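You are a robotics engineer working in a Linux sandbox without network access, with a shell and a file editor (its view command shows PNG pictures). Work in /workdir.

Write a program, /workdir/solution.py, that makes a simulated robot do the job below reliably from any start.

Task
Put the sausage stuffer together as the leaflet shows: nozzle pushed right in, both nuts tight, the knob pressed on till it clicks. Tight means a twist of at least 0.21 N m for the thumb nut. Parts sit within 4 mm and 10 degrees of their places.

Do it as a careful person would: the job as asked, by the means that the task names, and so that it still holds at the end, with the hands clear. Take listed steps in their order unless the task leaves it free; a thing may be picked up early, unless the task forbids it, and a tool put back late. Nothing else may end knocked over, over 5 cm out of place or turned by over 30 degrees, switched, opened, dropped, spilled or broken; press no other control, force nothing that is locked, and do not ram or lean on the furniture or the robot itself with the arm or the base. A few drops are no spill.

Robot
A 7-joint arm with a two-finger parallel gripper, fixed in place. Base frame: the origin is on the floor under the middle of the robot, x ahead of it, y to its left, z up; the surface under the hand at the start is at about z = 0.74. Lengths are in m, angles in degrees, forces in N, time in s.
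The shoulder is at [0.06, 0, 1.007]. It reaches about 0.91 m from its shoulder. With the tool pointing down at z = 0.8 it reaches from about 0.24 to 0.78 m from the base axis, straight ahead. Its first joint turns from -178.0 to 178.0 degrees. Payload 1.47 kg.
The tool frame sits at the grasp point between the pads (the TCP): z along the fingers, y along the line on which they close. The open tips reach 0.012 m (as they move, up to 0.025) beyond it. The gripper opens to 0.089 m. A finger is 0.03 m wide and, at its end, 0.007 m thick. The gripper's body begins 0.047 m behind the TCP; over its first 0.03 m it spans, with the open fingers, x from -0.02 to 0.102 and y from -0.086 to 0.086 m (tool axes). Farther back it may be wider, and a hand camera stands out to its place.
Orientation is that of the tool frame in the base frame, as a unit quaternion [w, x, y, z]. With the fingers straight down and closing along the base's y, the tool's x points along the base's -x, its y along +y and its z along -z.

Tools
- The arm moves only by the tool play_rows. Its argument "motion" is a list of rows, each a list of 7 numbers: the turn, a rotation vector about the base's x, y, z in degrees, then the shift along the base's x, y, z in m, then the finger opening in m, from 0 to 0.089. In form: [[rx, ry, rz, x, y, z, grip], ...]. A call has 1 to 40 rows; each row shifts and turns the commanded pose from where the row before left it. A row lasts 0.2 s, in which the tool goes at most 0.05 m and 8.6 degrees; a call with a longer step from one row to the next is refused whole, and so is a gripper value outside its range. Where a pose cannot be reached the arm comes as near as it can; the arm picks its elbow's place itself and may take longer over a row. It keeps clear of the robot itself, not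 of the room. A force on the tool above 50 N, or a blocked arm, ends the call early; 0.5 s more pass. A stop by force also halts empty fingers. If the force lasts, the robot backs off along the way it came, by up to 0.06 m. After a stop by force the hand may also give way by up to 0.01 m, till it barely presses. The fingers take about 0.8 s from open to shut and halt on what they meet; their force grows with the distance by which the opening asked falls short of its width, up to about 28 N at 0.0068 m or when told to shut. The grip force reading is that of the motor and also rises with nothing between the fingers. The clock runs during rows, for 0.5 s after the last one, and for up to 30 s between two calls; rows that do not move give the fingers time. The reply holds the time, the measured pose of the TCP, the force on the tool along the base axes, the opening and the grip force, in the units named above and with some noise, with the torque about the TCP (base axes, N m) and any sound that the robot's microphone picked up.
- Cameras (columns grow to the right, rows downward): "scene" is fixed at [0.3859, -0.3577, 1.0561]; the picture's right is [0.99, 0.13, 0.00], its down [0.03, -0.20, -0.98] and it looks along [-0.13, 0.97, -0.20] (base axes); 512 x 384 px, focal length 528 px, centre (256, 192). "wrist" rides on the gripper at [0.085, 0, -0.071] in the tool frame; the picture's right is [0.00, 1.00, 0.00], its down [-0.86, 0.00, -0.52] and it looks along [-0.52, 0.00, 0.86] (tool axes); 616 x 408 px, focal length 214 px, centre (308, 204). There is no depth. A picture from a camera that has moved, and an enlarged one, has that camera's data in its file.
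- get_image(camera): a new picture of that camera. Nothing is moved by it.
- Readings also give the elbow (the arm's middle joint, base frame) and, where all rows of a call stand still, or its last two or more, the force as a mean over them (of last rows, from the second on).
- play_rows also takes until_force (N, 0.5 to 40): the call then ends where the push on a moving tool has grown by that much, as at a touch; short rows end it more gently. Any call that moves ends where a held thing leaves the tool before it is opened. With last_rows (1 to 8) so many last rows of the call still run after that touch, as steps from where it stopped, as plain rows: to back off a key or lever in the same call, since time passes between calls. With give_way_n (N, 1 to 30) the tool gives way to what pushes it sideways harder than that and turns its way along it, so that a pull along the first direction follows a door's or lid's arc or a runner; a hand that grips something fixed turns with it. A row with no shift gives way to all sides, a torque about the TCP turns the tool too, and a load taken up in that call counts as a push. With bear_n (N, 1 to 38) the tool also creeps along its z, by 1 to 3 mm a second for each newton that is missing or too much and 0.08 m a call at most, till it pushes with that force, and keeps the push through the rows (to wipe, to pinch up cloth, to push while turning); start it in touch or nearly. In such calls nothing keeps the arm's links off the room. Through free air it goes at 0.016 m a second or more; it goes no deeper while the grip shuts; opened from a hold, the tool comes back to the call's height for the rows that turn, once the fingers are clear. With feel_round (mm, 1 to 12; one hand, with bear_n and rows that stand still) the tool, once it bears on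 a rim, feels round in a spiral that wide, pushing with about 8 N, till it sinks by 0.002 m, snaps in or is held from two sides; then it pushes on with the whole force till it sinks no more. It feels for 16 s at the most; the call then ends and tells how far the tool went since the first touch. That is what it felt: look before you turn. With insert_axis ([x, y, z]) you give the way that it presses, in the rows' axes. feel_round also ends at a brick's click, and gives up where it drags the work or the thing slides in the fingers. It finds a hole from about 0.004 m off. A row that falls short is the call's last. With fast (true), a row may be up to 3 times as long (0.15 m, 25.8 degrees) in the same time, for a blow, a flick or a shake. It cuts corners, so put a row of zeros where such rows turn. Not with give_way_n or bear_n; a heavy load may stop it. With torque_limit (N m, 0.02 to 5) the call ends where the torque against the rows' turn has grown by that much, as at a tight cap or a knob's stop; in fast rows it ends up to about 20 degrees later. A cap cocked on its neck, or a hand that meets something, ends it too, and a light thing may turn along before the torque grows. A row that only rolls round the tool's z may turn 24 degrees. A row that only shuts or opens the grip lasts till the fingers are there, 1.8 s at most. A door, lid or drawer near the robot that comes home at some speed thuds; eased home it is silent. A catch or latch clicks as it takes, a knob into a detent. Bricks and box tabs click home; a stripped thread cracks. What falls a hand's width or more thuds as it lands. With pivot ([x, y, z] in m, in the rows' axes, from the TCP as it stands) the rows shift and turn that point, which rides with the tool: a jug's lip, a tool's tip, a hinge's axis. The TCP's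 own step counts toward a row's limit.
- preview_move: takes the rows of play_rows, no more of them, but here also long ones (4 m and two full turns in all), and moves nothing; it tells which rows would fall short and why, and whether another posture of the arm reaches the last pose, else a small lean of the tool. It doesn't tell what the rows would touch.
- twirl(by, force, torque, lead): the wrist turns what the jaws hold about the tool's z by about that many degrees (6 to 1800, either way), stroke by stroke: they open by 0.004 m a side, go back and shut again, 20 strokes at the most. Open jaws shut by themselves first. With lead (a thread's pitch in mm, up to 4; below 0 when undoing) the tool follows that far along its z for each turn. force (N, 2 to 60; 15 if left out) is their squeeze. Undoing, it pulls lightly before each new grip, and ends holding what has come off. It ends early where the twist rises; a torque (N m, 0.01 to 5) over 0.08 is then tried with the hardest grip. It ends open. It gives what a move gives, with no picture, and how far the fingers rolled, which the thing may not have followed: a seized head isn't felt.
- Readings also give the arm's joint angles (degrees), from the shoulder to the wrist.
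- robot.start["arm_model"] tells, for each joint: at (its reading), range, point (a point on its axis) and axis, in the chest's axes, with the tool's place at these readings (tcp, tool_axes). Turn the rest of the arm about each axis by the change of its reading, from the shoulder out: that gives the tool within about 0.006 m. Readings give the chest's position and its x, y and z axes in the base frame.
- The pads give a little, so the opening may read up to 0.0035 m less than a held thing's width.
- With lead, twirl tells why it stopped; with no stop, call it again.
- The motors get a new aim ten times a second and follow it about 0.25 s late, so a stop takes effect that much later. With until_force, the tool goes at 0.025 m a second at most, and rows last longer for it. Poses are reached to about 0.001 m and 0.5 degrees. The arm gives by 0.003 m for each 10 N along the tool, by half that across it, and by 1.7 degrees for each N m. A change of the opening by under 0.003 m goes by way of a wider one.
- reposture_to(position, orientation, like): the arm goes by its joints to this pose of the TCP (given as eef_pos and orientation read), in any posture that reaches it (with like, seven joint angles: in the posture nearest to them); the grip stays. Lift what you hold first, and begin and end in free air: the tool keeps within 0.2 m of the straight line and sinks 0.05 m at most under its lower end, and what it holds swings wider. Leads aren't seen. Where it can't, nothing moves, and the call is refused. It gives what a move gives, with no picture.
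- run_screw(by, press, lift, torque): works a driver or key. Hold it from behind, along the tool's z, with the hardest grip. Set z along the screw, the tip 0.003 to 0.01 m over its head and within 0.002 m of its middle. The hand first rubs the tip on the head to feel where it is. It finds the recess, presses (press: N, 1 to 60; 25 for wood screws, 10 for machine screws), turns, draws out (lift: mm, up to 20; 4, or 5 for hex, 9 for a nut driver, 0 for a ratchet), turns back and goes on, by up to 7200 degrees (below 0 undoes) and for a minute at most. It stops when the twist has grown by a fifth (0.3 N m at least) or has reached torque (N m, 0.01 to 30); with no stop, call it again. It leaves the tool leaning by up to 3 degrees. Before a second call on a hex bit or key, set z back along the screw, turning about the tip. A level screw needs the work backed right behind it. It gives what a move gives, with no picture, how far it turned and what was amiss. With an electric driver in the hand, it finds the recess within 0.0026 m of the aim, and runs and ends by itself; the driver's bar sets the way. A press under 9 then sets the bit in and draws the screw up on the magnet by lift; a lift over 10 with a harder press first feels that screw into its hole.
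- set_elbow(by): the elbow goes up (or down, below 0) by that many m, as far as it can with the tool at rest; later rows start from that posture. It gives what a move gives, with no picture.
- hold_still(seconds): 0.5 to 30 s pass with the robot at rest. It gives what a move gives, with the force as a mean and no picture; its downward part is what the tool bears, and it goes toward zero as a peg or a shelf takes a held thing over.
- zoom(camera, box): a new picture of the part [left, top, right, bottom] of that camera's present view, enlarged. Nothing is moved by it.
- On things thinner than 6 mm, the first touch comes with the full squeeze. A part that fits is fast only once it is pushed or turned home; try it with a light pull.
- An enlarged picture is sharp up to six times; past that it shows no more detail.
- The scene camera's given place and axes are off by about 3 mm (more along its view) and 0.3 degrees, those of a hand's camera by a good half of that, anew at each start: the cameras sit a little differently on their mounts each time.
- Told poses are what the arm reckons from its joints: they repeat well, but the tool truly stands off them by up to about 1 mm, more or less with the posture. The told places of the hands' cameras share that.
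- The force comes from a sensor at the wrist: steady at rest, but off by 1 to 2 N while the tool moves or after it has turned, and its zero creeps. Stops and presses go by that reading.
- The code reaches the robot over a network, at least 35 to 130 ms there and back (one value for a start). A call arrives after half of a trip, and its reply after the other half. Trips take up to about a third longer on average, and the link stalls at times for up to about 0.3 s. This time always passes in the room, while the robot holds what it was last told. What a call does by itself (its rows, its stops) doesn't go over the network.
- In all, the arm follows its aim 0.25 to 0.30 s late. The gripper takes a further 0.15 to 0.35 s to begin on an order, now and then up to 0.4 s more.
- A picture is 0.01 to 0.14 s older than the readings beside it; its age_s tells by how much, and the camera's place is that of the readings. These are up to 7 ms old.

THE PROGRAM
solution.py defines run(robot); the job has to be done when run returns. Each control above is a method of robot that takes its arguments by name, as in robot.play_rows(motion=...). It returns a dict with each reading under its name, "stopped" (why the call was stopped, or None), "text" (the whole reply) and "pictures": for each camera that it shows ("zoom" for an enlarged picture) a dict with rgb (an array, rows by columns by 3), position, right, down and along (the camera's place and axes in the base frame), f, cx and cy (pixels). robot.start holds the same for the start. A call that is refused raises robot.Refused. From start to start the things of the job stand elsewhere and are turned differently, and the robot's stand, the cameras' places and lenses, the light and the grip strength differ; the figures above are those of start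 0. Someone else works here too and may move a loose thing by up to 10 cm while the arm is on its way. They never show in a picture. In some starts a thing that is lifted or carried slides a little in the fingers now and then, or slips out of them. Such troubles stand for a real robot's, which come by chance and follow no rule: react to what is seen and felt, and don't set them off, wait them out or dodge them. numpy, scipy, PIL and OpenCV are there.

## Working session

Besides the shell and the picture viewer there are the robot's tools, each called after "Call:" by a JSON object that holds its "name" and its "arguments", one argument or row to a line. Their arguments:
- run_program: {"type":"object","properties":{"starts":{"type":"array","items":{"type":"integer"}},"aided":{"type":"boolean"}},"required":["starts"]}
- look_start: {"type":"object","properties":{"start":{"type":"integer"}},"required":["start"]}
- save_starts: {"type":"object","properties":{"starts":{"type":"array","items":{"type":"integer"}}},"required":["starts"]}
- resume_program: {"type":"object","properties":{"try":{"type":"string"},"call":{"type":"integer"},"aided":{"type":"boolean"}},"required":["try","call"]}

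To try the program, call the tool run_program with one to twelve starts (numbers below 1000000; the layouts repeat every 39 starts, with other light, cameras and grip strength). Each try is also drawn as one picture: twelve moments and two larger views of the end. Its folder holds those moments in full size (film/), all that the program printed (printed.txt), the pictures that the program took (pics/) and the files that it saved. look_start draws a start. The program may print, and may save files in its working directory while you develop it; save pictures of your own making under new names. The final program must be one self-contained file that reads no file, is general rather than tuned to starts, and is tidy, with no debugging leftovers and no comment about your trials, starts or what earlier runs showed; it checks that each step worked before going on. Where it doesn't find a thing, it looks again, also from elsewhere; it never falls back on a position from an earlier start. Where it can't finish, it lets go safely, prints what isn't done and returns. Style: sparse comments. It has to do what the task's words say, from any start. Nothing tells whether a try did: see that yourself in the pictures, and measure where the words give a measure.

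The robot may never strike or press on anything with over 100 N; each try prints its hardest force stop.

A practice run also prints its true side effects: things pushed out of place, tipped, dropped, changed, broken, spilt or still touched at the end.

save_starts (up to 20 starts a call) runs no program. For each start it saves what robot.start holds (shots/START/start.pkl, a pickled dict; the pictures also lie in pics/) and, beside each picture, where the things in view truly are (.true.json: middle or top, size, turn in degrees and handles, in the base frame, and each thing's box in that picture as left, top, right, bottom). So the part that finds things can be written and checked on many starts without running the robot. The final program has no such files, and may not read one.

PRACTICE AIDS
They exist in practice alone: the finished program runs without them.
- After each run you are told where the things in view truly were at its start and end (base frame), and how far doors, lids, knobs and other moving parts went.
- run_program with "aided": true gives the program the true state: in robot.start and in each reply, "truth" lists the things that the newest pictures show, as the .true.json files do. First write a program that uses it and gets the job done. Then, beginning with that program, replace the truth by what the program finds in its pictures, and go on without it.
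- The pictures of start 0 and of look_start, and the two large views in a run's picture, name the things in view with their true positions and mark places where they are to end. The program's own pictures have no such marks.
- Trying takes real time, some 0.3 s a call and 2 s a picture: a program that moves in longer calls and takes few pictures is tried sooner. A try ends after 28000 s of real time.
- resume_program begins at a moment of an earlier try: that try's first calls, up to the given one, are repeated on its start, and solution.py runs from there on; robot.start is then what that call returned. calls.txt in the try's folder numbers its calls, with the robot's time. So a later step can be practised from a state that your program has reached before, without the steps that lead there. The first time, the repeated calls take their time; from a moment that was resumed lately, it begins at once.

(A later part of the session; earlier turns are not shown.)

```bash
cd /workdir && cat src/a_geometry.py src/b_vision.py
```

```text
"""Assembles the sausage stuffer: barrel, nozzle, piston, crossbar, two nuts, stop ring, knob.

Parts are found by matching their shapes to the cameras' pictures. Poses are 4 x 4 matrices in
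the base frame; lengths are in metres, except for the shapes, which are drawn in millimetres.
"""
import re
from contextlib import suppress
from functools import cached_property, lru_cache
from itertools import islice, product
from typing import NamedTuple

import cv2
import numpy as np
from scipy.spatial.transform import Rotation

MM = 0.001
X, Y, Z = np.eye(3)
TABLE_TOP = 0.74
BOARD_TOP = 0.754
RED, YELLOW, BLACK, WHITE, STEEL, BLUE = range(6)


# ---------------------------------------------------------------- geometry

def unit(v):
    return v / (np.linalg.norm(v, axis=-1, keepdims=True) + 1e-12)


def wrap(angle):
    return (angle + 180) % 360 - 180


def bearing(v):
    return np.degrees(np.arctan2(v[..., 1], v[..., 0]))


def angle_between(a, b):
    return np.degrees(np.arccos(np.clip((unit(a) * unit(b)).sum(-1), -1, 1)))


def shift(v):
    pose = np.eye(4)
    pose[:3, 3] = v
    return pose


def raised(pose, by):
    return shift(Z * by) @ pose


def turn(rotvec, about=(0, 0, 0)):
    pose = np.eye(4)
    pose[:3, :3] = Rotation.from_rotvec(rotvec, degrees=True).as_matrix()
    pose[:3, 3] = about - pose[:3, :3] @ about
    return pose


def inverse(pose):
    return np.linalg.inv(pose)


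def swing(a, b):
    """The smallest turn that takes direction a to direction b."""
    return turn(unit(np.cross(a, b)) * angle_between(a, b))


def apply(pose, points):
    return points @ pose[:3, :3].T + pose[:3, 3]


def difference(a, b):
    """Rotation vector (degrees) and shift that lead from pose a to pose b."""
    spin = Rotation.from_matrix(b[:3, :3] @ a[:3, :3].T).as_rotvec(degrees=True)
    return spin, b[:3, 3] - a[:3, 3]


def turn_between(a, b):
    """The angle between the orientations of poses."""
    return np.degrees(np.arccos(np.clip(((a * b)[..., :3, :3].sum((-1, -2)) - 1) / 2, -1, 1)))


def spread(length, spacing):
    count = max(1, int(np.ceil(length / spacing)))
    return (np.arange(count) + 0.5) / count


def thin(rows, most):
    return rows if len(rows) <= most else rows[np.linspace(0, len(rows) - 1, most).astype(int)]


def crossing(solids, points, ways, margin):
    """Where the lines points + t * ways enter and leave each convex solid, grown by margin."""
    depth = solids[..., :3] @ points.T + solids[..., 3:] - margin
    rate = solids[..., :3] @ np.atleast_2d(ways).T
    rate = np.where(np.abs(rate) < 1e-9, 1e-9, rate)
    t = -depth / rate
    return np.where(rate < 0, t, -np.inf).max(1), np.where(rate > 0, t, np.inf).min(1)


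def blocked(solids, points, eye, margin):
    if not len(solids) or not len(points):
        return np.zeros(len(points), bool)
    enter, leave = crossing(solids, points, eye - points, margin)
    return ((np.maximum(enter, 0) < leave) & (leave < 1)).any(0)


class Shape:
    """A rigid body as convex solids, sharp edges and coloured surface points."""
    SIDES = 12

    def __init__(self, spacing=4):
        self.spacing = spacing
        self.solids = np.zeros((0, self.SIDES + 2, 4))
        self.edges = np.zeros((0, 4, 3))     # point, tangent, normals of the two faces
        self.flanks = np.zeros((0, 9))       # centre, axis, radius, normal (outward, along)
        self.skin = np.zeros((0, 7))         # point, normal, colour

    def _solid(self, planes, at):
        planes = np.array(planes, float) * [1, 1, 1, MM]
        planes = np.resize(planes, (self.SIDES + 2, 4)) @ inverse(at)
        self.solids = np.concatenate([self.solids, planes[None]])

    def _edge(self, points, tangents, first, second, at):
        rows = np.stack(np.broadcast_arrays(points * MM, tangents, first, second), 1) @ at[:3, :3].T
        rows[:, 0] += at[:3, 3]
        self.edges = np.concatenate([self.edges, rows])

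    def _patch(self, points, normals, colour, at):
        normals = np.broadcast_to(normals, points.shape) @ at[:3, :3].T
        rows = np.c_[apply(at, points * MM), normals, np.full(len(points), colour)]
        self.skin = np.concatenate([self.skin, rows])

    def _spokes(self, radius, gap=0):
        share = spread(max(2 * np.pi * radius, 14 * self.spacing), self.spacing)
        angle = np.radians(-90 + gap + share * (360 - 2 * gap))
        return np.c_[np.cos(angle), np.sin(angle), 0 * angle]

    def lathe(self, profile, at=np.eye(4), gap=0):
        """A turned body. profile: (radius, height, colour) round its section, anticlockwise."""
        corners = np.array([corner[:2] for corner in profile], float)
        steps = np.roll(corners, -1, 0) - corners
        normals = unit(steps[:, ::-1] * [1, -1])
        for i, ((r, z), (dr, dz), (nr, nz)) in enumerate(zip(corners, steps, normals)):
            if r > 0:
                out = self._spokes(r, gap)
                before = out * normals[i - 1, 0] + Z * normals[i - 1, 1]
                self._edge(out * r + Z * z, np.cross(Z, out), before, out * nr + Z * nz, at)
            if dz < 0:
                continue
            for share in spread(np.hypot(dr, dz), self.spacing):
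                radius, height = r + share * dr, z + share * dz
                out = self._spokes(radius, gap)
                self._patch(out * radius + Z * height, out * nr + Z * nz, profile[i][2], at)
                if dz > 2 and not gap:
                    row = np.r_[apply(at, Z * height * MM), at[:3, 2], radius * MM, nr, nz]
                    self.flanks = np.concatenate([self.flanks, row[None]])
            if dz > 0:
                reach = (nr * r + nz * z) - nr * r * (1 - np.cos(np.pi / self.SIDES))
                sides = [(nr * np.cos(a), nr * np.sin(a), nz, -reach)
                         for a in np.arange(self.SIDES) * 2 * np.pi / self.SIDES]
                self._solid(sides + [(0, 0, -1, z), (0, 0, 1, -z - dz)], at)
        return self

    def block(self, low, high, colour, at=np.eye(4)):
        low, high = np.minimum(low, high), np.maximum(low, high)
        size, axes = high - low, np.eye(3)
        self._solid([(*-axes[i], low[i]) for i in range(3)] + [(*axes[i], -high[i]) for i in range(3)], at)
        for i, j, k in ((0, 1, 2), (1, 2, 0), (2, 0, 1)):
            line = low + np.outer(spread(size[i], self.spacing), axes[i] * size[i])
            sheet = (line[:, None] + np.outer(spread(size[j], self.spacing), axes[j] * size[j])).reshape(-1, 3)
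            for a in (0, 1):
                self._patch(sheet + a * axes[k] * size[k], axes[k] * (2 * a - 1), colour, at)
                for b in (0, 1):
                    points = line + a * axes[k] * size[k] + b * axes[j] * size[j]
                    self._edge(points, axes[i], axes[k] * (2 * a - 1), axes[j] * (2 * b - 1), at)
        return self

    def sampled(self, spacing):
        self.spacing = spacing
        return self

    def hole(self, x, radius, heights):
        out = self._spokes(radius)
        for height, facing in zip(heights, (-Z, Z)):
            self._edge(out * radius + X * x + Z * height, np.cross(Z, out), facing, -out, np.eye(4))
        self.skin = self.skin[np.hypot(self.skin[:, 0] / MM - x, self.skin[:, 1] / MM) > radius + 1]
        return self

    @cached_property
    def points(self):
        return np.concatenate([self.edges[:, 0], self.skin[:, :3]])

    @cached_property
    def bounds(self):
        middle = (self.points.min(0) + self.points.max(0)) / 2
        return middle, np.linalg.norm(self.points - middle, axis=1).max()

    def outline(self, eye):
        """Edge points facing the eye, as rows: point, tangent, whether it lies on a contour."""
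        facing = np.einsum('nij,nj->ni', self.edges[:, 2:], eye - self.edges[:, 0]) > 0
        rows = [np.c_[self.edges[:, 0], self.edges[:, 1], ~facing.all(1)][facing.any(1)]]
        centre, axis = self.flanks[:, :3], self.flanks[:, 3:6]
        radius, nr, nz = self.flanks[:, 6:].T[:, :, None]
        height = ((eye - centre) * axis).sum(1, keepdims=True)
        across = eye - centre - height * axis
        cosine = (nr * radius - nz * height) / (nr * np.linalg.norm(across, axis=1, keepdims=True) + 1e-9)
        for side in (-1, 1):
            out = cosine * unit(across) + side * np.sqrt(np.maximum(1 - cosine ** 2, 0)) * np.cross(axis, unit(across))
            found = np.c_[centre + radius * out, nr * axis - nz * out, np.ones(len(out))]
            rows.append(found[np.abs(cosine[:, 0]) < 1])
        rows = np.concatenate(rows)
        return rows[~blocked(self.solids, rows[:, :3], eye, -0.15 * MM)]

    def face(self, eye, most):
        """Some surface points that the eye sees, as rows: point, colour."""
        toward = (self.skin[:, 3:6] * unit(eye - self.skin[:, :3])).sum(1)
        rows = thin(self.skin[toward > 0.3], most)
        return rows[~blocked(self.solids, rows[:, :3], eye, -0.15 * MM)][:, [0, 1, 2, 6]]


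# ---------------------------------------------------------------- the things

POST_X = 64 * MM
OUTLET = shift(Z * 20 * MM) @ turn(X * 90)

BOARD = Shape(25).block((-440, -150, -14), (440, 150, 0), BLUE)
CRADLE = Shape().block((-18, -17, 4), (18, 1, 15), BLUE).block((-18, -17, 71), (18, 1, 82), BLUE)
COLLAR = [(31, 14, RED), (36, 14, RED), (36, 27.5, RED), (31, 27.5, RED)]
COLLAR_BACK = Shape(1.5).lathe(COLLAR, gap=158)
FRAME = Shape(11).block((-89.7, -49.8, 0), (89.7, 49.8, 11.5), RED).sampled(5).lathe(COLLAR, gap=29)
for post_x in (-POST_X, POST_X):
    FRAME.lathe([(0, 14, STEEL), (7, 14, STEEL), (7, 125, STEEL), (4, 125, STEEL), (4, 151, STEEL),
                 (3, 153, STEEL), (0, 153, STEEL)], shift(X * post_x))
TUBE, BARREL = (Shape(6).lathe([(0, 0, STEEL), (28.8, 0, STEEL), (28.8, 110, STEEL), (25.4, 110, STEEL),
                                (25.4, 4, STEEL), (0, 4, STEEL)]).sampled(3) for _ in range(2))
BARREL.lathe([(9.2, 28, STEEL), (12, 28, STEEL), (12, 51.5, STEEL), (9.2, 51.5, STEEL)], OUTLET)
NOZZLE = Shape().lathe([(4.5, 0, WHITE), (7.7, 0, WHITE), (7.7, 18, WHITE), (13, 18, WHITE), (13, 24.2, WHITE),
                        (10.2, 24.2, WHITE), (7.5, 87.7, WHITE), (4.5, 87.7, WHITE)])
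PISTON = Shape(5).lathe([(0, 0, WHITE), (25.4, 0, STEEL), (25.4, 18, WHITE), (6, 18, STEEL), (6, 154.2, STEEL),
                         (4, 154.2, STEEL), (4, 165.8, STEEL), (3, 167, STEEL), (0, 167, STEEL)])
CROSSBAR = Shape(5).block((-80, -15, 0), (80, 15, 13), RED)
CROSSBAR.hole(-64, 4.7, (0, 13)).hole(0, 7, (0, 13)).hole(64, 4.7, (0, 13))
NUT = Shape(3).lathe([(4.2, 0, YELLOW), (8, 0, YELLOW), (8, 7.5, BLACK), (15, 7.5, BLACK), (15, 18, BLACK),
                      (4.2, 18, BLACK)])
RING = Shape(3).lathe([(6.5, 0, YELLOW), (12, 0, YELLOW), (12, 17.8, YELLOW), (6.5, 17.8, YELLOW)])
KNOB = Shape().lathe([(4.5, 0, WHITE), (10, 0, WHITE), (10, 18, WHITE), (21, 18, WHITE), (21, 28.2, WHITE),
                      (15, 34, WHITE), (0, 34, WHITE)])


def finger_reach(opening):
    """How far the finger tips stand beyond the TCP."""
    return np.sqrt(0.055 ** 2 - (opening / 2 - 0.009) ** 2) - 0.030


@lru_cache(maxsize=None)
def hand_shape(opening_mm):
    half, tip = opening_mm / 2, finger_reach(opening_mm * MM) / MM
    hand = Shape(9)
    for side in (-1, 1):
        hand.block((-15, side * half, tip - 40), (15, side * (half + 8), tip), BLACK)
        hand.block((-16, side * half, tip - 56), (16, side * (half + 20), tip - 34), BLACK)
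        hand.block((-16, side * 10, -95), (16, side * max(half + 42, 60), tip - 50), BLACK)
    hand.sampled(20)
    hand.block((-29, -52, -85), (29, 52, -47), WHITE)
    hand.block((-40, -54, -185), (40, 54, -85), WHITE)
    hand.block((-60, -19, -124), (-30, 19, -80), BLACK)
    hand.block((30, -8, -136), (90, 8, -88), BLACK)
    hand.block((72, -16, -106), (113, 16, -63), BLACK)
    hand.block((-55, -55, -290), (55, 55, -185), WHITE)
    return hand


class Thing:
    """A shape with its present pose; pose is None while it is lost."""

    def __init__(self, name, shape, pose=None):
        self.name, self.shape, self.pose = name, shape, pose
        self.middle, self.radius = shape.bounds

    @property
    def centre(self):
        return apply(self.pose, self.middle)

    @property
    def solids(self):
        return self.shape.solids @ inverse(self.pose)

    @property
    def points(self):
        return apply(self.pose, self.shape.points)

    def gaps(self, points):
        """About how far outside this thing each point lies."""
        solids = self.solids
        return (solids[..., :3] @ points.T + solids[..., 3:]).max(1).min(0)


def hand_at(pose, opening):
    return Thing('hand', hand_shape(round(opening / MM)), pose)


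# ---------------------------------------------------------------- pictures

FINE = (3 * MM, 1.5 * MM, 0.8 * MM)
COARSE = (7 * MM, *FINE)


def ramp(value, zero, one):
    return np.clip((value - zero) / (one - zero), 0, 1)


def camera_pose(picture):
    pose = shift(picture['position'])
    pose[:3, :3] = Rotation.from_matrix(np.c_[picture['right'], picture['down'], picture['along']]).as_matrix()
    return pose


class View:
    """One picture with its camera. mount is the camera's pose in the tool frame."""
    BINS = 8

    def __init__(self, picture, mount, hand):
        self.rgb = picture['rgb'].astype(np.float32)
        self.mount, self.hand = mount, hand
        self.f, self.middle = picture['f'], np.array([picture['cx'], picture['cy']])
        self.size = np.array(self.rgb.shape[1::-1])
        red, green, blue = cv2.blur(self.rgb, (5, 5)).transpose(2, 0, 1)
        board = (blue > 1.6 * red + 5) & (blue > 1.15 * green)
        self.rgb /= np.percentile(blue[board], 60) if board.mean() > 0.02 else 140
        self._levels, self._maps = {}, {}

    @property
    def pose(self):
        return self.hand.pose @ self.mount

    @property
    def eye(self):
        return self.pose[:3, 3]

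    def project(self, points):
        local = apply(inverse(self.pose), points)
        depth = np.maximum(local[..., 2], 1e-3)
        return self.middle + self.f * local[..., :2] / depth[..., None], depth

    def shows(self, points, others):
        """Which points lie in the picture, clear of the hand and the other things."""
        pixels, _ = self.project(points)
        seen = ((pixels > 3) & (pixels < self.size - 3)).all(1)
        if seen.any():
            middle = points[seen].mean(0)
            extent = np.linalg.norm(points[seen] - middle, axis=1).max()
            way = self.eye - middle
            for other in [self.hand, *others]:
                share = np.clip((other.centre - middle) @ way / (way @ way), 0, 1)
                if np.linalg.norm(middle + share * way - other.centre) < other.radius + extent:
                    margin = 0.7 * MM if other is self.hand else -0.1 * MM
                    seen[seen] = ~blocked(other.solids, points[seen], self.eye, margin)
        return seen

    def level(self, grain, depth):
        """The number of halvings after which a pixel is about grain wide at this depth."""
        return int(np.clip(np.round(np.log2(grain * self.f / depth)), 0, 4))

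    def image(self, level):
        if level not in self._levels:
            small = cv2.resize(self.rgb, None, fx=0.5 ** level, fy=0.5 ** level, interpolation=cv2.INTER_AREA)
            self._levels[level] = cv2.GaussianBlur(small, (0, 0), 0.7)
        return self._levels[level]

    def maps(self, level):
        """Per pixel, from 0 to 1: an edge in each of BINS directions, then each colour."""
        if level not in self._maps:
            image = self.image(level)
            gx, gy = (cv2.Sobel(np.sqrt(image + 0.02), cv2.CV_32F, *order) / 8 for order in ((1, 0), (0, 1)))
            slopes = [np.linalg.norm(gx * np.cos(a) + gy * np.sin(a), axis=2)
                      for a in np.arange(self.BINS, dtype=np.float32) * np.pi / self.BINS]
            steepest = cv2.dilate(np.max(slopes, 0), np.ones((5, 5)))
            edges = [ramp(slopes[i] - slopes[i - self.BINS // 2], 0.004, 0.022) * ramp(slopes[i] / (steepest + 1e-6), 0.15, 0.6)
                     for i in range(self.BINS)]
            r, g, b = image.transpose(2, 0, 1)
            top, low = image.max(2), image.min(2)
            red = ramp((r - np.maximum(g, b)) / (top + 0.1), 0.1, 0.28)
            yellow = ramp((np.minimum(r, g) - b) / (top + 0.1), 0.14, 0.3) * ramp(g / (r + 0.01), 0.45, 0.6)
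            blue = ramp((b - r) / (top + 0.1), 0.25, 0.42)
            plain = (1 - red) * (1 - yellow) * (1 - blue)
            colours = [red * (1 - yellow), yellow, plain * ramp(top, 0.95, 0.72), plain * ramp(low, 0.45, 0.75),
                       0.6 + 0.4 * plain, blue]
            self._maps[level] = np.array(edges + colours, np.float32)
        return self._maps[level]

    def read(self, level, layers, points):
        maps = self.maps(level)
        pixels = (self.project(points)[0] * 0.5 ** level).astype(int)
        return maps[layers, pixels[..., 1].clip(0, maps.shape[1] - 1), pixels[..., 0].clip(0, maps.shape[2] - 1)]

    def edge_points(self, shape, pose, others, contours=False, most=900):
        """The shape's visible edge points, their normals in the picture, and the share in view."""
        rows = shape.outline(apply(inverse(pose), self.eye))
        rows = thin(rows[rows[:, 6] > 0] if contours else rows, most)
        points, tangents = apply(pose, rows[:, :3]), rows[:, 3:6] @ pose[:3, :3].T
        seen = self.shows(points, others)
        points, tangents = points[seen], tangents[seen]
        along = unit(self.project(points + tangents * 1e-4)[0] - self.project(points)[0])
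        return points, along[:, ::-1] * [1, -1], seen.sum() / max(len(seen), 1)

    def edge_offsets(self, points, normals, reach):
        """How far along its normal the picture's edge lies from each point, and how clear it is."""
        pixels, depth = self.project(points)
        level = self.level(reach / 5, np.median(depth))
        step = np.maximum(reach / 5 * self.f / depth * 0.5 ** level, 0.45)
        steps = np.arange(-8, 9)
        line = pixels[:, None] * 0.5 ** level - 0.5 + (normals * step[:, None])[:, None] * steps[:, None]
        aside = (normals[:, ::-1] * [1, -1] * step[:, None])[:, None]
        profile = sum(cv2.remap(self.image(level), (line + k * aside).astype(np.float32), None, cv2.INTER_LINEAR,
                                borderMode=cv2.BORDER_REPLICATE) for k in (-1.5, 0, 1.5)) / 3
        profile = np.sqrt(profile + 0.02)
        slope = np.linalg.norm(profile[:, 2:] - profile[:, :-2], axis=2) / (2 * step[:, None])
        left, here, right = slope[:, :-2], slope[:, 1:-1], slope[:, 2:]
        merit = np.sqrt(here) * np.exp(-(steps[2:-2] / 6) ** 2) * ((here >= left) & (here > right))
        best = np.arange(len(points)), merit.argmax(1)
        fine = 0.5 * (left[best] - right[best]) / np.minimum(left[best] - 2 * here[best] + right[best], -1e-9)
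        offset = (steps[2:-2][best[1]] + fine.clip(-1, 1)) * step * 2 ** level * depth / self.f
        return offset, ramp(here[best], 0.004, 0.025) * (merit[best] > 0)


def likeness(shape, pose, views, others, grain, shifts=np.zeros((1, 3)), most=90):
    """How well the pictures show the shape at each shift from pose (0 to 1), and how much is in view."""
    total, weight, best_share = np.zeros(len(shifts)), 0, 0
    for view in views:
        points, normals, share = view.edge_points(shape, pose, others, True, most)
        face = shape.face(apply(inverse(pose), view.eye), 50)
        spots = apply(pose, face[:, :3])
        seen = view.shows(spots, others)
        if len(points) < 6 or seen.sum() < 2:
            continue
        depth = np.median(view.project(points)[1])
        level = view.level(max(grain, 0.006 * depth), depth)
        bins = np.round(bearing(normals) / 180 * View.BINS).astype(int) % View.BINS
        edges = view.read(level, bins, points + shifts[:, None]).mean(1)
        colours = view.read(level, View.BINS + face[seen, 3].astype(int), spots[seen] + shifts[:, None]).mean(1)
        total += share * edges * colours
        weight += share
        best_share = max(best_share, share)
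    return total / max(weight, 1e-9), best_share


def fit(thing, views, others, slack, reaches=FINE, axes=np.eye(3), riders=(), calibrate=False):
    """Moves the thing, and the riders with it, onto its edges in the pictures.

    slack: how far it may be off, as turns (degrees) about and shifts along the three axes.
    With calibrate, the mount of the pictures' camera is fitted too.
    """
    slack = np.r_[np.radians(slack[:3]), slack[3:], np.array([0.005] * 3 + [0.003] * 3) * calibrate]
    group, moved = [thing, *riders], np.zeros(12)
    for reach in np.repeat(reaches, 2):
        rows, offsets, weights = [], [], []
        for view, member in product(views, group):
            hiders = [other for other in {*others, *group} if other is not member]
            points, normals, _ = view.edge_points(member.shape, member.pose, hiders)
            if len(points) < 6:
                continue
            offset, clear = view.edge_offsets(points, normals, reach)
            local = apply(inverse(view.pose), points)
            push = np.c_[normals, -(normals * local[:, :2]).sum(1) / local[:, 2]]
            world = push @ view.pose[:3, :3].T
            rows.append(np.c_[np.cross(points - thing.centre, world) @ axes, world @ axes, -np.cross(local, push), -push])
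            offsets.append(offset)
            weights.append(clear / (0.6 * MM + local[:, 2] / view.f) ** 2)
        if not rows:
            return
        rows, offsets, weights = np.concatenate(rows) * slack, np.concatenate(offsets), np.concatenate(weights)
        step = np.zeros(12)
        for _ in range(5):
            weighted = rows.T * weights / (1 + ((offsets - rows @ step) / (reach / 3)) ** 2)
            step = np.linalg.solve(weighted @ rows + np.eye(12), weighted @ offsets - moved)
        moved += step
        spin, slide, camera_spin, camera_slide = (step * slack).reshape(4, 3)
        motion = shift(axes @ slide) @ turn(np.degrees(axes @ spin), thing.centre)
        for member in group:
            member.pose = motion @ member.pose
        if calibrate:
            views[0].mount[:] = views[0].mount @ shift(camera_slide) @ turn(np.degrees(camera_spin))


class Imprint:
    """The edges of a held part just where a picture showed them, by which to follow it if it slides."""

    def __init__(self, part, view):
        points, normals, _ = view.edge_points(part.shape, part.pose, [])
        across = normals @ view.pose[:3, :2].T
        for reach in FINE[1:]:
            offsets, clear = view.edge_offsets(points, normals, reach)
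            points = points + across * offsets[:, None]
        tangents = np.cross(across, view.pose[:3, 2]) @ part.pose[:3, :3]
        self.rows = np.c_[apply(inverse(part.pose), points), tangents, clear][clear > 0.6]
        self.bounds, self.solids = part.shape.bounds, part.shape.solids

    def outline(self, _eye):
        return self.rows

    def support(self, pose, view):
        """The share of the edges that the picture shows at this pose."""
        points, normals, _ = view.edge_points(self, pose, [])
        if len(points) < 6:
            return 0
        offsets, clear = view.edge_offsets(points, normals, FINE[-1])
        near = abs(offsets) < 0.2 * MM + 0.0012 * view.project(points)[1]
        return np.average(near & (clear > 0.2), weights=normals[:, 1] ** 2 + 0.05)

    def track(self, pose, view):
        """The part's pose, changed only if the picture clearly shows it elsewhere."""
        best = self.support(pose, view), pose
        if best[0] < 0.6:
            needed, tool = best[0] + 0.2, view.hand.pose
            for drop, spin in product((0, 3, -3, 6, 10, 15), (0, 8, -8)):
                guess = Thing('held', self, shift(-Z * drop * MM) @ turn(tool[:3, 1] * spin, tool[:3, 3]) @ pose)
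                fit(guess, [view], [], (1, 6, 1, 3 * MM, 0.4 * MM, 4 * MM), axes=tool[:3, :3])
                support = self.support(guess.pose, view)
                if support > max(needed, best[0] + 0.02):
                    best = support, guess.pose
        return best[1]
```

```bash
cd /workdir && cat src/d_bench.py
```

```text
# ---------------------------------------------------------------- what is on the bench

HINT, FOUND, CERTAIN = 0.25, 0.42, 0.68
TILE = 0.08
LEANINGS = (14, 28, 45, 68, 82, 91, 103, 115, 135, 157)
ON_BENCH = (0, 0, 6, 6 * MM, 6 * MM, 0)
ANY_WAY = (8, 8, 8, 6 * MM, 6 * MM, 6 * MM)


class Part(Thing):
    """A piece of the stuffer.

    width and held: its size across, and the stretches of its z axis, where the fingers may hold it (mm).
    tilts: the slopes of its z axis on which it can rest, the usual one first.
    spins: the turns about its z axis that look different; bulk: what stays the same through them.
    steepest: the greatest slope that it may take when it leans on something.
    """

    def __init__(self, name, shape, colour, width=0, held=(), tilts=(0,), spins=(0,), bulk=None, oblong=False, steepest=160):
        super().__init__(name, shape)
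        self.bulk = bulk or shape
        self.colour, self.width, self.held = colour, width * MM, np.array(held) * MM
        self.tilts, self.spins, self.oblong = tilts, spins, oblong
        self.leanings = [tilt for tilt in LEANINGS if tilt < steepest and abs(np.subtract(tilts, tilt)).min() > 5]
        self.enough = FOUND if colour == STEEL else 0.55
        self.grain = np.clip(self.radius / 14, 2.5 * MM, 6 * MM)
        self.seat = None
        self.views, self.missed_grips = [], []

    @property
    def tilt(self):
        return angle_between(self.pose[:3, 2], Z)

    @property
    def resting_tilt(self):
        return min(self.tilts, key=lambda tilt: abs(tilt - self.tilt))

    @property
    def level(self):
        return abs(self.pose[2, 2]) > 0.999

    def rotations(self, tilt):
        if tilt % 180 == 0:
            azimuths = np.arange(0, 180, 7.5) if self.oblong else [0]
        else:
            azimuths = np.arange(0, 360, 10 if self.radius > 0.03 else 20)
        return [turn(Z * azimuth) @ turn(X * tilt) for azimuth in azimuths]


class Bench:
    """The board and the parts, as last seen."""

    def __init__(self):
        self.board, self.cradle = Thing('board', BOARD), Thing('cradle', CRADLE)
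        self.frame = Part('frame', FRAME, RED, oblong=True, steepest=0)
        self.barrel = Part('barrel', BARREL, STEEL, 57.6, [(70, 110), (45, 85)], (0, 90), range(0, 360, 6), TUBE,
                           steepest=120)
        self.nozzle = Part('nozzle', NOZZLE, WHITE, 19, [(58, 88), (46, 76), (40, 70), (28, 58), (34, 64)], (90, 94))
        self.piston = Part('piston', PISTON, WHITE, 12, [(112, 152), (50, 90)], (0, 97))
        self.crossbar = Part('crossbar', CROSSBAR, RED, 30, [(0, 13)], oblong=True, steepest=100)
        self.nuts = [Part(name, NUT, BLACK, 30, [(7.5, 18)], (0, 90, 47, 180)) for name in ('first nut', 'second nut')]
        self.ring = Part('stop ring', RING, YELLOW, 24, [(0, 18)], (0, 90), steepest=90)
        self.knob = Part('knob', KNOB, WHITE, 42, [(18, 28)], (0, 57, 180, 90))
        self.parts = [self.frame, self.crossbar, self.barrel, self.piston, self.nozzle, self.knob, self.ring, *self.nuts]
        self.mishap = np.full(3, np.inf)    # where the hand was when something last went wrong

    def others(self, *skipped):
        return [part for part in (*self.parts, self.cradle) if part.pose is not None and part not in skipped]

    def loose(self, *skipped):
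        return [part for part in self.parts[1:] if part.pose is not None and not part.seat and part not in skipped]

    def built(self):
        return [part for part in self.parts if part.seat]

    def support(self, points, margin=0, base=True):
        """The height of the table, the board or the frame's base under each point."""
        height = np.full(points.shape[:-1], TABLE_TOP)
        for slab, size in ((self.board, (0.44, 0.15)), (self.frame, (0.09, 0.05)))[:1 + base]:
            if slab.pose is not None:
                height += 14 * MM * (abs(apply(inverse(slab.pose), points)[..., :2]) < np.add(size, margin)).all(-1)
        return height

    def ground(self, points, margin, aside):
        """Like support, but with the leaflet that leans behind the board, taken to stand aside nearer."""
        x, y, _ = np.moveaxis(apply(inverse(self.board.pose), points), -1, 0)
        leaflet = np.minimum(TABLE_TOP + 1.4 * (y + aside - 0.177), 1.01) * (abs(x) < 0.27 + aside)
        return np.maximum(self.support(points, margin), leaflet)

    def rise(self, bodies, obstacles, aside, under):
        """How far the bodies must go up to stand clear above the ground and the obstacles."""
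        points = np.concatenate([body.points for body in bodies])
        need = (self.ground(points, min(aside, under), aside) + under - points[:, 2]).max()
        cloud = np.concatenate([points[:0]] + [thing.points for thing in obstacles])
        cloud = cloud[((cloud > points.min(0) - aside - 0.03) & (cloud < points.max(0) + [aside, aside, 1])).all(1)]
        solids = np.concatenate([body.solids for body in bodies])
        margins = aside * np.hypot(solids[..., :1], solids[..., 1:2]) + under * abs(solids[..., 2:3])
        enter, leave = crossing(solids, cloud, Z, margins)
        return np.max(-enter[enter < leave], initial=need)

    def find_board(self, views):
        """Finds the board as the rectangle of its size that takes in the most blue."""
        cell, count = 0.01, 240
        x, y = (np.indices((count, count))[::-1] - count // 2) * cell
        spots = np.c_[x.ravel(), y.ravel(), np.full(x.size, BOARD_TOP)]
        blue, seen = np.zeros((2, len(spots)), bool)
        for view in views:
            shown = view.shows(spots, [])
            blue |= shown & (view.read(1, View.BINS + BLUE, spots) > 0.8)
            seen |= shown
        evidence = (1.3 * blue - 0.3 * seen).reshape(x.shape)
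        best = 0.08 / cell ** 2, None
        for angle in range(0, 180, 2):
            rotation = cv2.getRotationMatrix2D((count // 2, count // 2), angle, 1)
            merit = cv2.boxFilter(cv2.warpAffine(evidence, rotation, x.shape), -1, (89, 31), normalize=False)
            _, top, _, corner = cv2.minMaxLoc(merit)
            if top > best[0]:
                best = top, turn(Z * angle) @ shift([*(np.array(corner) - count // 2) * cell, BOARD_TOP])
        if best[1] is None:
            return False
        self.board.pose = best[1] @ turn(Z * 180 * (best[1][:3, 1] @ best[1][:3, 3] < 0))
        fit(self.board, views, self.others(), (0, 0, 3, 0.03, 0.03, 0), (30 * MM, 15 * MM, 6 * MM, 3 * MM))
        return True

    def tiles(self, part, views):
        """The middles of the squares of the bench that show the part's colour, the likeliest first."""
        count = round(TILE / (4 * MM))
        x, y = np.meshgrid((np.arange(13 * count) + 0.5) / count - 6.5, (np.arange(5 * count) + 0.5) / count - 2.5)
        height = 0.07 if part.colour == STEEL else 0.014
        spots = apply(self.board.pose, np.c_[x.ravel() * TILE, y.ravel() * TILE, np.full(x.size, height)])
        total, seen_by = np.zeros(len(spots)), np.full(len(spots), 0.2)
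        others = [other for other in self.others(part) if other is not self.cradle and other.colour == part.colour]
        for view in views:
            seen = np.concatenate([view.shows(row, others) for row in np.array_split(spots, len(x))])
            level = view.level(4 * MM, np.linalg.norm(view.eye - self.board.centre))
            colour = view.read(level, View.BINS + part.colour, spots)
            total += seen * (ramp(colour, 0.6, 1) if part.colour == STEEL else colour)
            seen_by += seen
        share = cv2.blur((total / seen_by).reshape(x.shape), (3, 3))
        size = int(np.sort(np.ptp(part.shape.points, axis=0))[1] / (4 * MM)) + 4
        merit = share - 0.7 * cv2.morphologyEx(share, cv2.MORPH_OPEN, np.ones((size, size)))
        merit = merit.reshape(5, count, 13, count).max((1, 3)).ravel()
        middles = spots.reshape(5, count, 13, count, 3).mean((1, 3)).reshape(-1, 3)
        return [middles[i] for i in np.argsort(-merit) if merit[i] > 0.1]

    def score(self, part, views, pose=None, grain=1.5 * MM):
        scores, share = likeness(part.shape, part.pose if pose is None else pose, views, self.others(part), grain)
        return scores[0], share

    def sharpen(self, part, views, level):
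        """Fits a roughly placed part to the pictures; level keeps it standing on what is under it."""
        others = self.others(part)
        slack = ON_BENCH if level else ANY_WAY
        bulk = Thing(part.name, part.bulk, part.pose)
        fit(bulk, views, others, slack, (2 * part.grain, part.grain, 1.5 * MM))
        flips = (0, 180) if part.bulk is not part.shape and abs(bulk.pose[2, 2]) < 0.5 else (0,)
        poses = [bulk.pose @ turn(Z * spin) @ turn(X * flip, bulk.middle) for spin in part.spins for flip in flips]
        poses = [pose for pose in poses if apply(pose, part.shape.points)[:, 2].min() > bulk.points[:, 2].min() - 3 * MM]
        part.pose = max(poses, key=lambda pose: len(poses) > 1 and
                        likeness(part.shape, pose, views, others, 1.5 * MM, most=600)[0][0])
        fit(part, views, others, slack)

    def overlaps(self, part):
        skin = thin(part.shape.skin, 200)
        core = apply(part.pose, skin[:, :3] - 4 * MM * skin[:, 3:6])
        return any((other.gaps(core) < -1.5 * MM).mean() > 0.04 for other in self.others(part, self.cradle))

    def on_board(self, part):
        return np.allclose(self.support(part.points, base=part is not self.frame), BOARD_TOP)

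    def plausible(self, part):
        """Whether the part, as placed, rests on something and clear of the others."""
        x, y, _ = apply(inverse(self.board.pose), part.centre)
        sunk = (self.support(part.points, -4 * MM, part is not self.frame) - part.points[:, 2]).max()
        return abs(x) < 0.5 and -0.175 < y < 0.21 and abs(sunk) < 8 * MM and not self.overlaps(part)

    def balanced(self, part):
        """Whether the points at which the part, as placed, touches something lie round its middle."""
        if abs(part.tilt - part.resting_tilt) < 3:
            return True
        points = thin(part.points, 600)
        gaps = np.min([points[:, 2] - self.ground(points, 2 * MM, 8 * MM), *(other.gaps(points) for other in self.others(part))], 0)
        reaches = (points[gaps < 4 * MM] - points.mean(0)) @ heading(np.arange(0, 360, 15)).T
        return reaches.max(0, initial=-1).min() > -5 * MM

    def judge(self, part, views, pose, level):
        """Sharpens a guess at the part's pose and scores it; unusual ways of lying count for less."""
        part.pose = pose
        self.sharpen(part, views, level)
        if not self.plausible(part):
            return 0, None
        score, share = self.score(part, views)
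        odd = np.dot((0.05, 0.05, 0.2), (abs(part.tilt - part.tilts[0]) > 8, not self.on_board(part), not self.balanced(part)))
        return score * ramp(share, 0.15, 0.6) - odd, part.pose

    def match(self, part, views, spot, span, tilts):
        """The best score and pose for the part in a square round the spot, resting at one of the tilts."""
        steps = np.linspace(-span / 2, span / 2, int(span / part.grain) + 2)
        shifts = np.array([(x, y, 0) for x in steps for y in steps]) @ self.board.pose[:3, :3].T
        spot = np.r_[spot[:2], BOARD_TOP]
        views = [view for view in views if view.shows(spot + thin(shifts, 20), []).any()]
        others, guesses = self.others(part), []
        for tilt in tilts:
            for rotation in part.rotations(tilt):
                pose = shift(spot) @ rotation @ shift(-part.bulk.bounds[0])
                edges = apply(pose, part.bulk.edges[:, 0])
                foot = edges[edges[:, 2] < edges[:, 2].min() + MM].mean(0)
                pose = raised(pose, BOARD_TOP - edges[:, 2].min())
                shifts[:, 2] = self.support(foot + shifts, 5 * MM, part is not self.frame) - BOARD_TOP
                scores, _ = likeness(part.bulk, pose, views, others, part.grain, shifts, 50)
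                peaks = scores == cv2.dilate(scores.reshape(len(steps), -1), np.ones((3, 3))).ravel()
                guesses += [(scores[i], tilt, shift(shifts[i]) @ pose) for i in np.nonzero(peaks & (scores > HINT))[0]]
        guesses.sort(key=lambda guess: -guess[0])
        found = []
        for tilt in tilts:
            rivals = [guess for guess in guesses if guess[1] == tilt]
            for rough, _, pose in rivals[:3]:
                if rough > 0.7 * (rivals if tilt in part.tilts else guesses)[0][0]:
                    found.append(self.judge(part, views, pose, tilt % 180 == 0))
        found.sort(key=lambda entry: -entry[0])
        found += [self.judge(part, views, pose, False) for score, pose in found[:3] if score > 0 and abs(pose[2, 2]) < 0.999]
        part.pose = None
        return max([(0, None), *found], key=lambda entry: entry[0])

    def search(self, part, views):
        """Scores and poses at which the pictures may show the part, the likeliest first."""
        part.pose = None
        near, far, found = [], [], []
        for spot in self.tiles(part, views):
            (near if np.linalg.norm((spot - self.mishap)[:2]) < 0.17 else far).append(spot)
        for spots, tilts, least in ((near, part.tilts, part.enough), (near, part.leanings, part.enough),
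                                    (far, part.tilts[:1], part.enough), (far, part.tilts[1:], HINT)):
            for spot in spots:
                found.append(self.match(part, views, spot, TILE, tilts))
                if found[-1][0] > CERTAIN:
                    yield found.pop()
            found.sort(key=lambda entry: entry[0])
            while found and found[-1][0] > least:
                yield found.pop()
```

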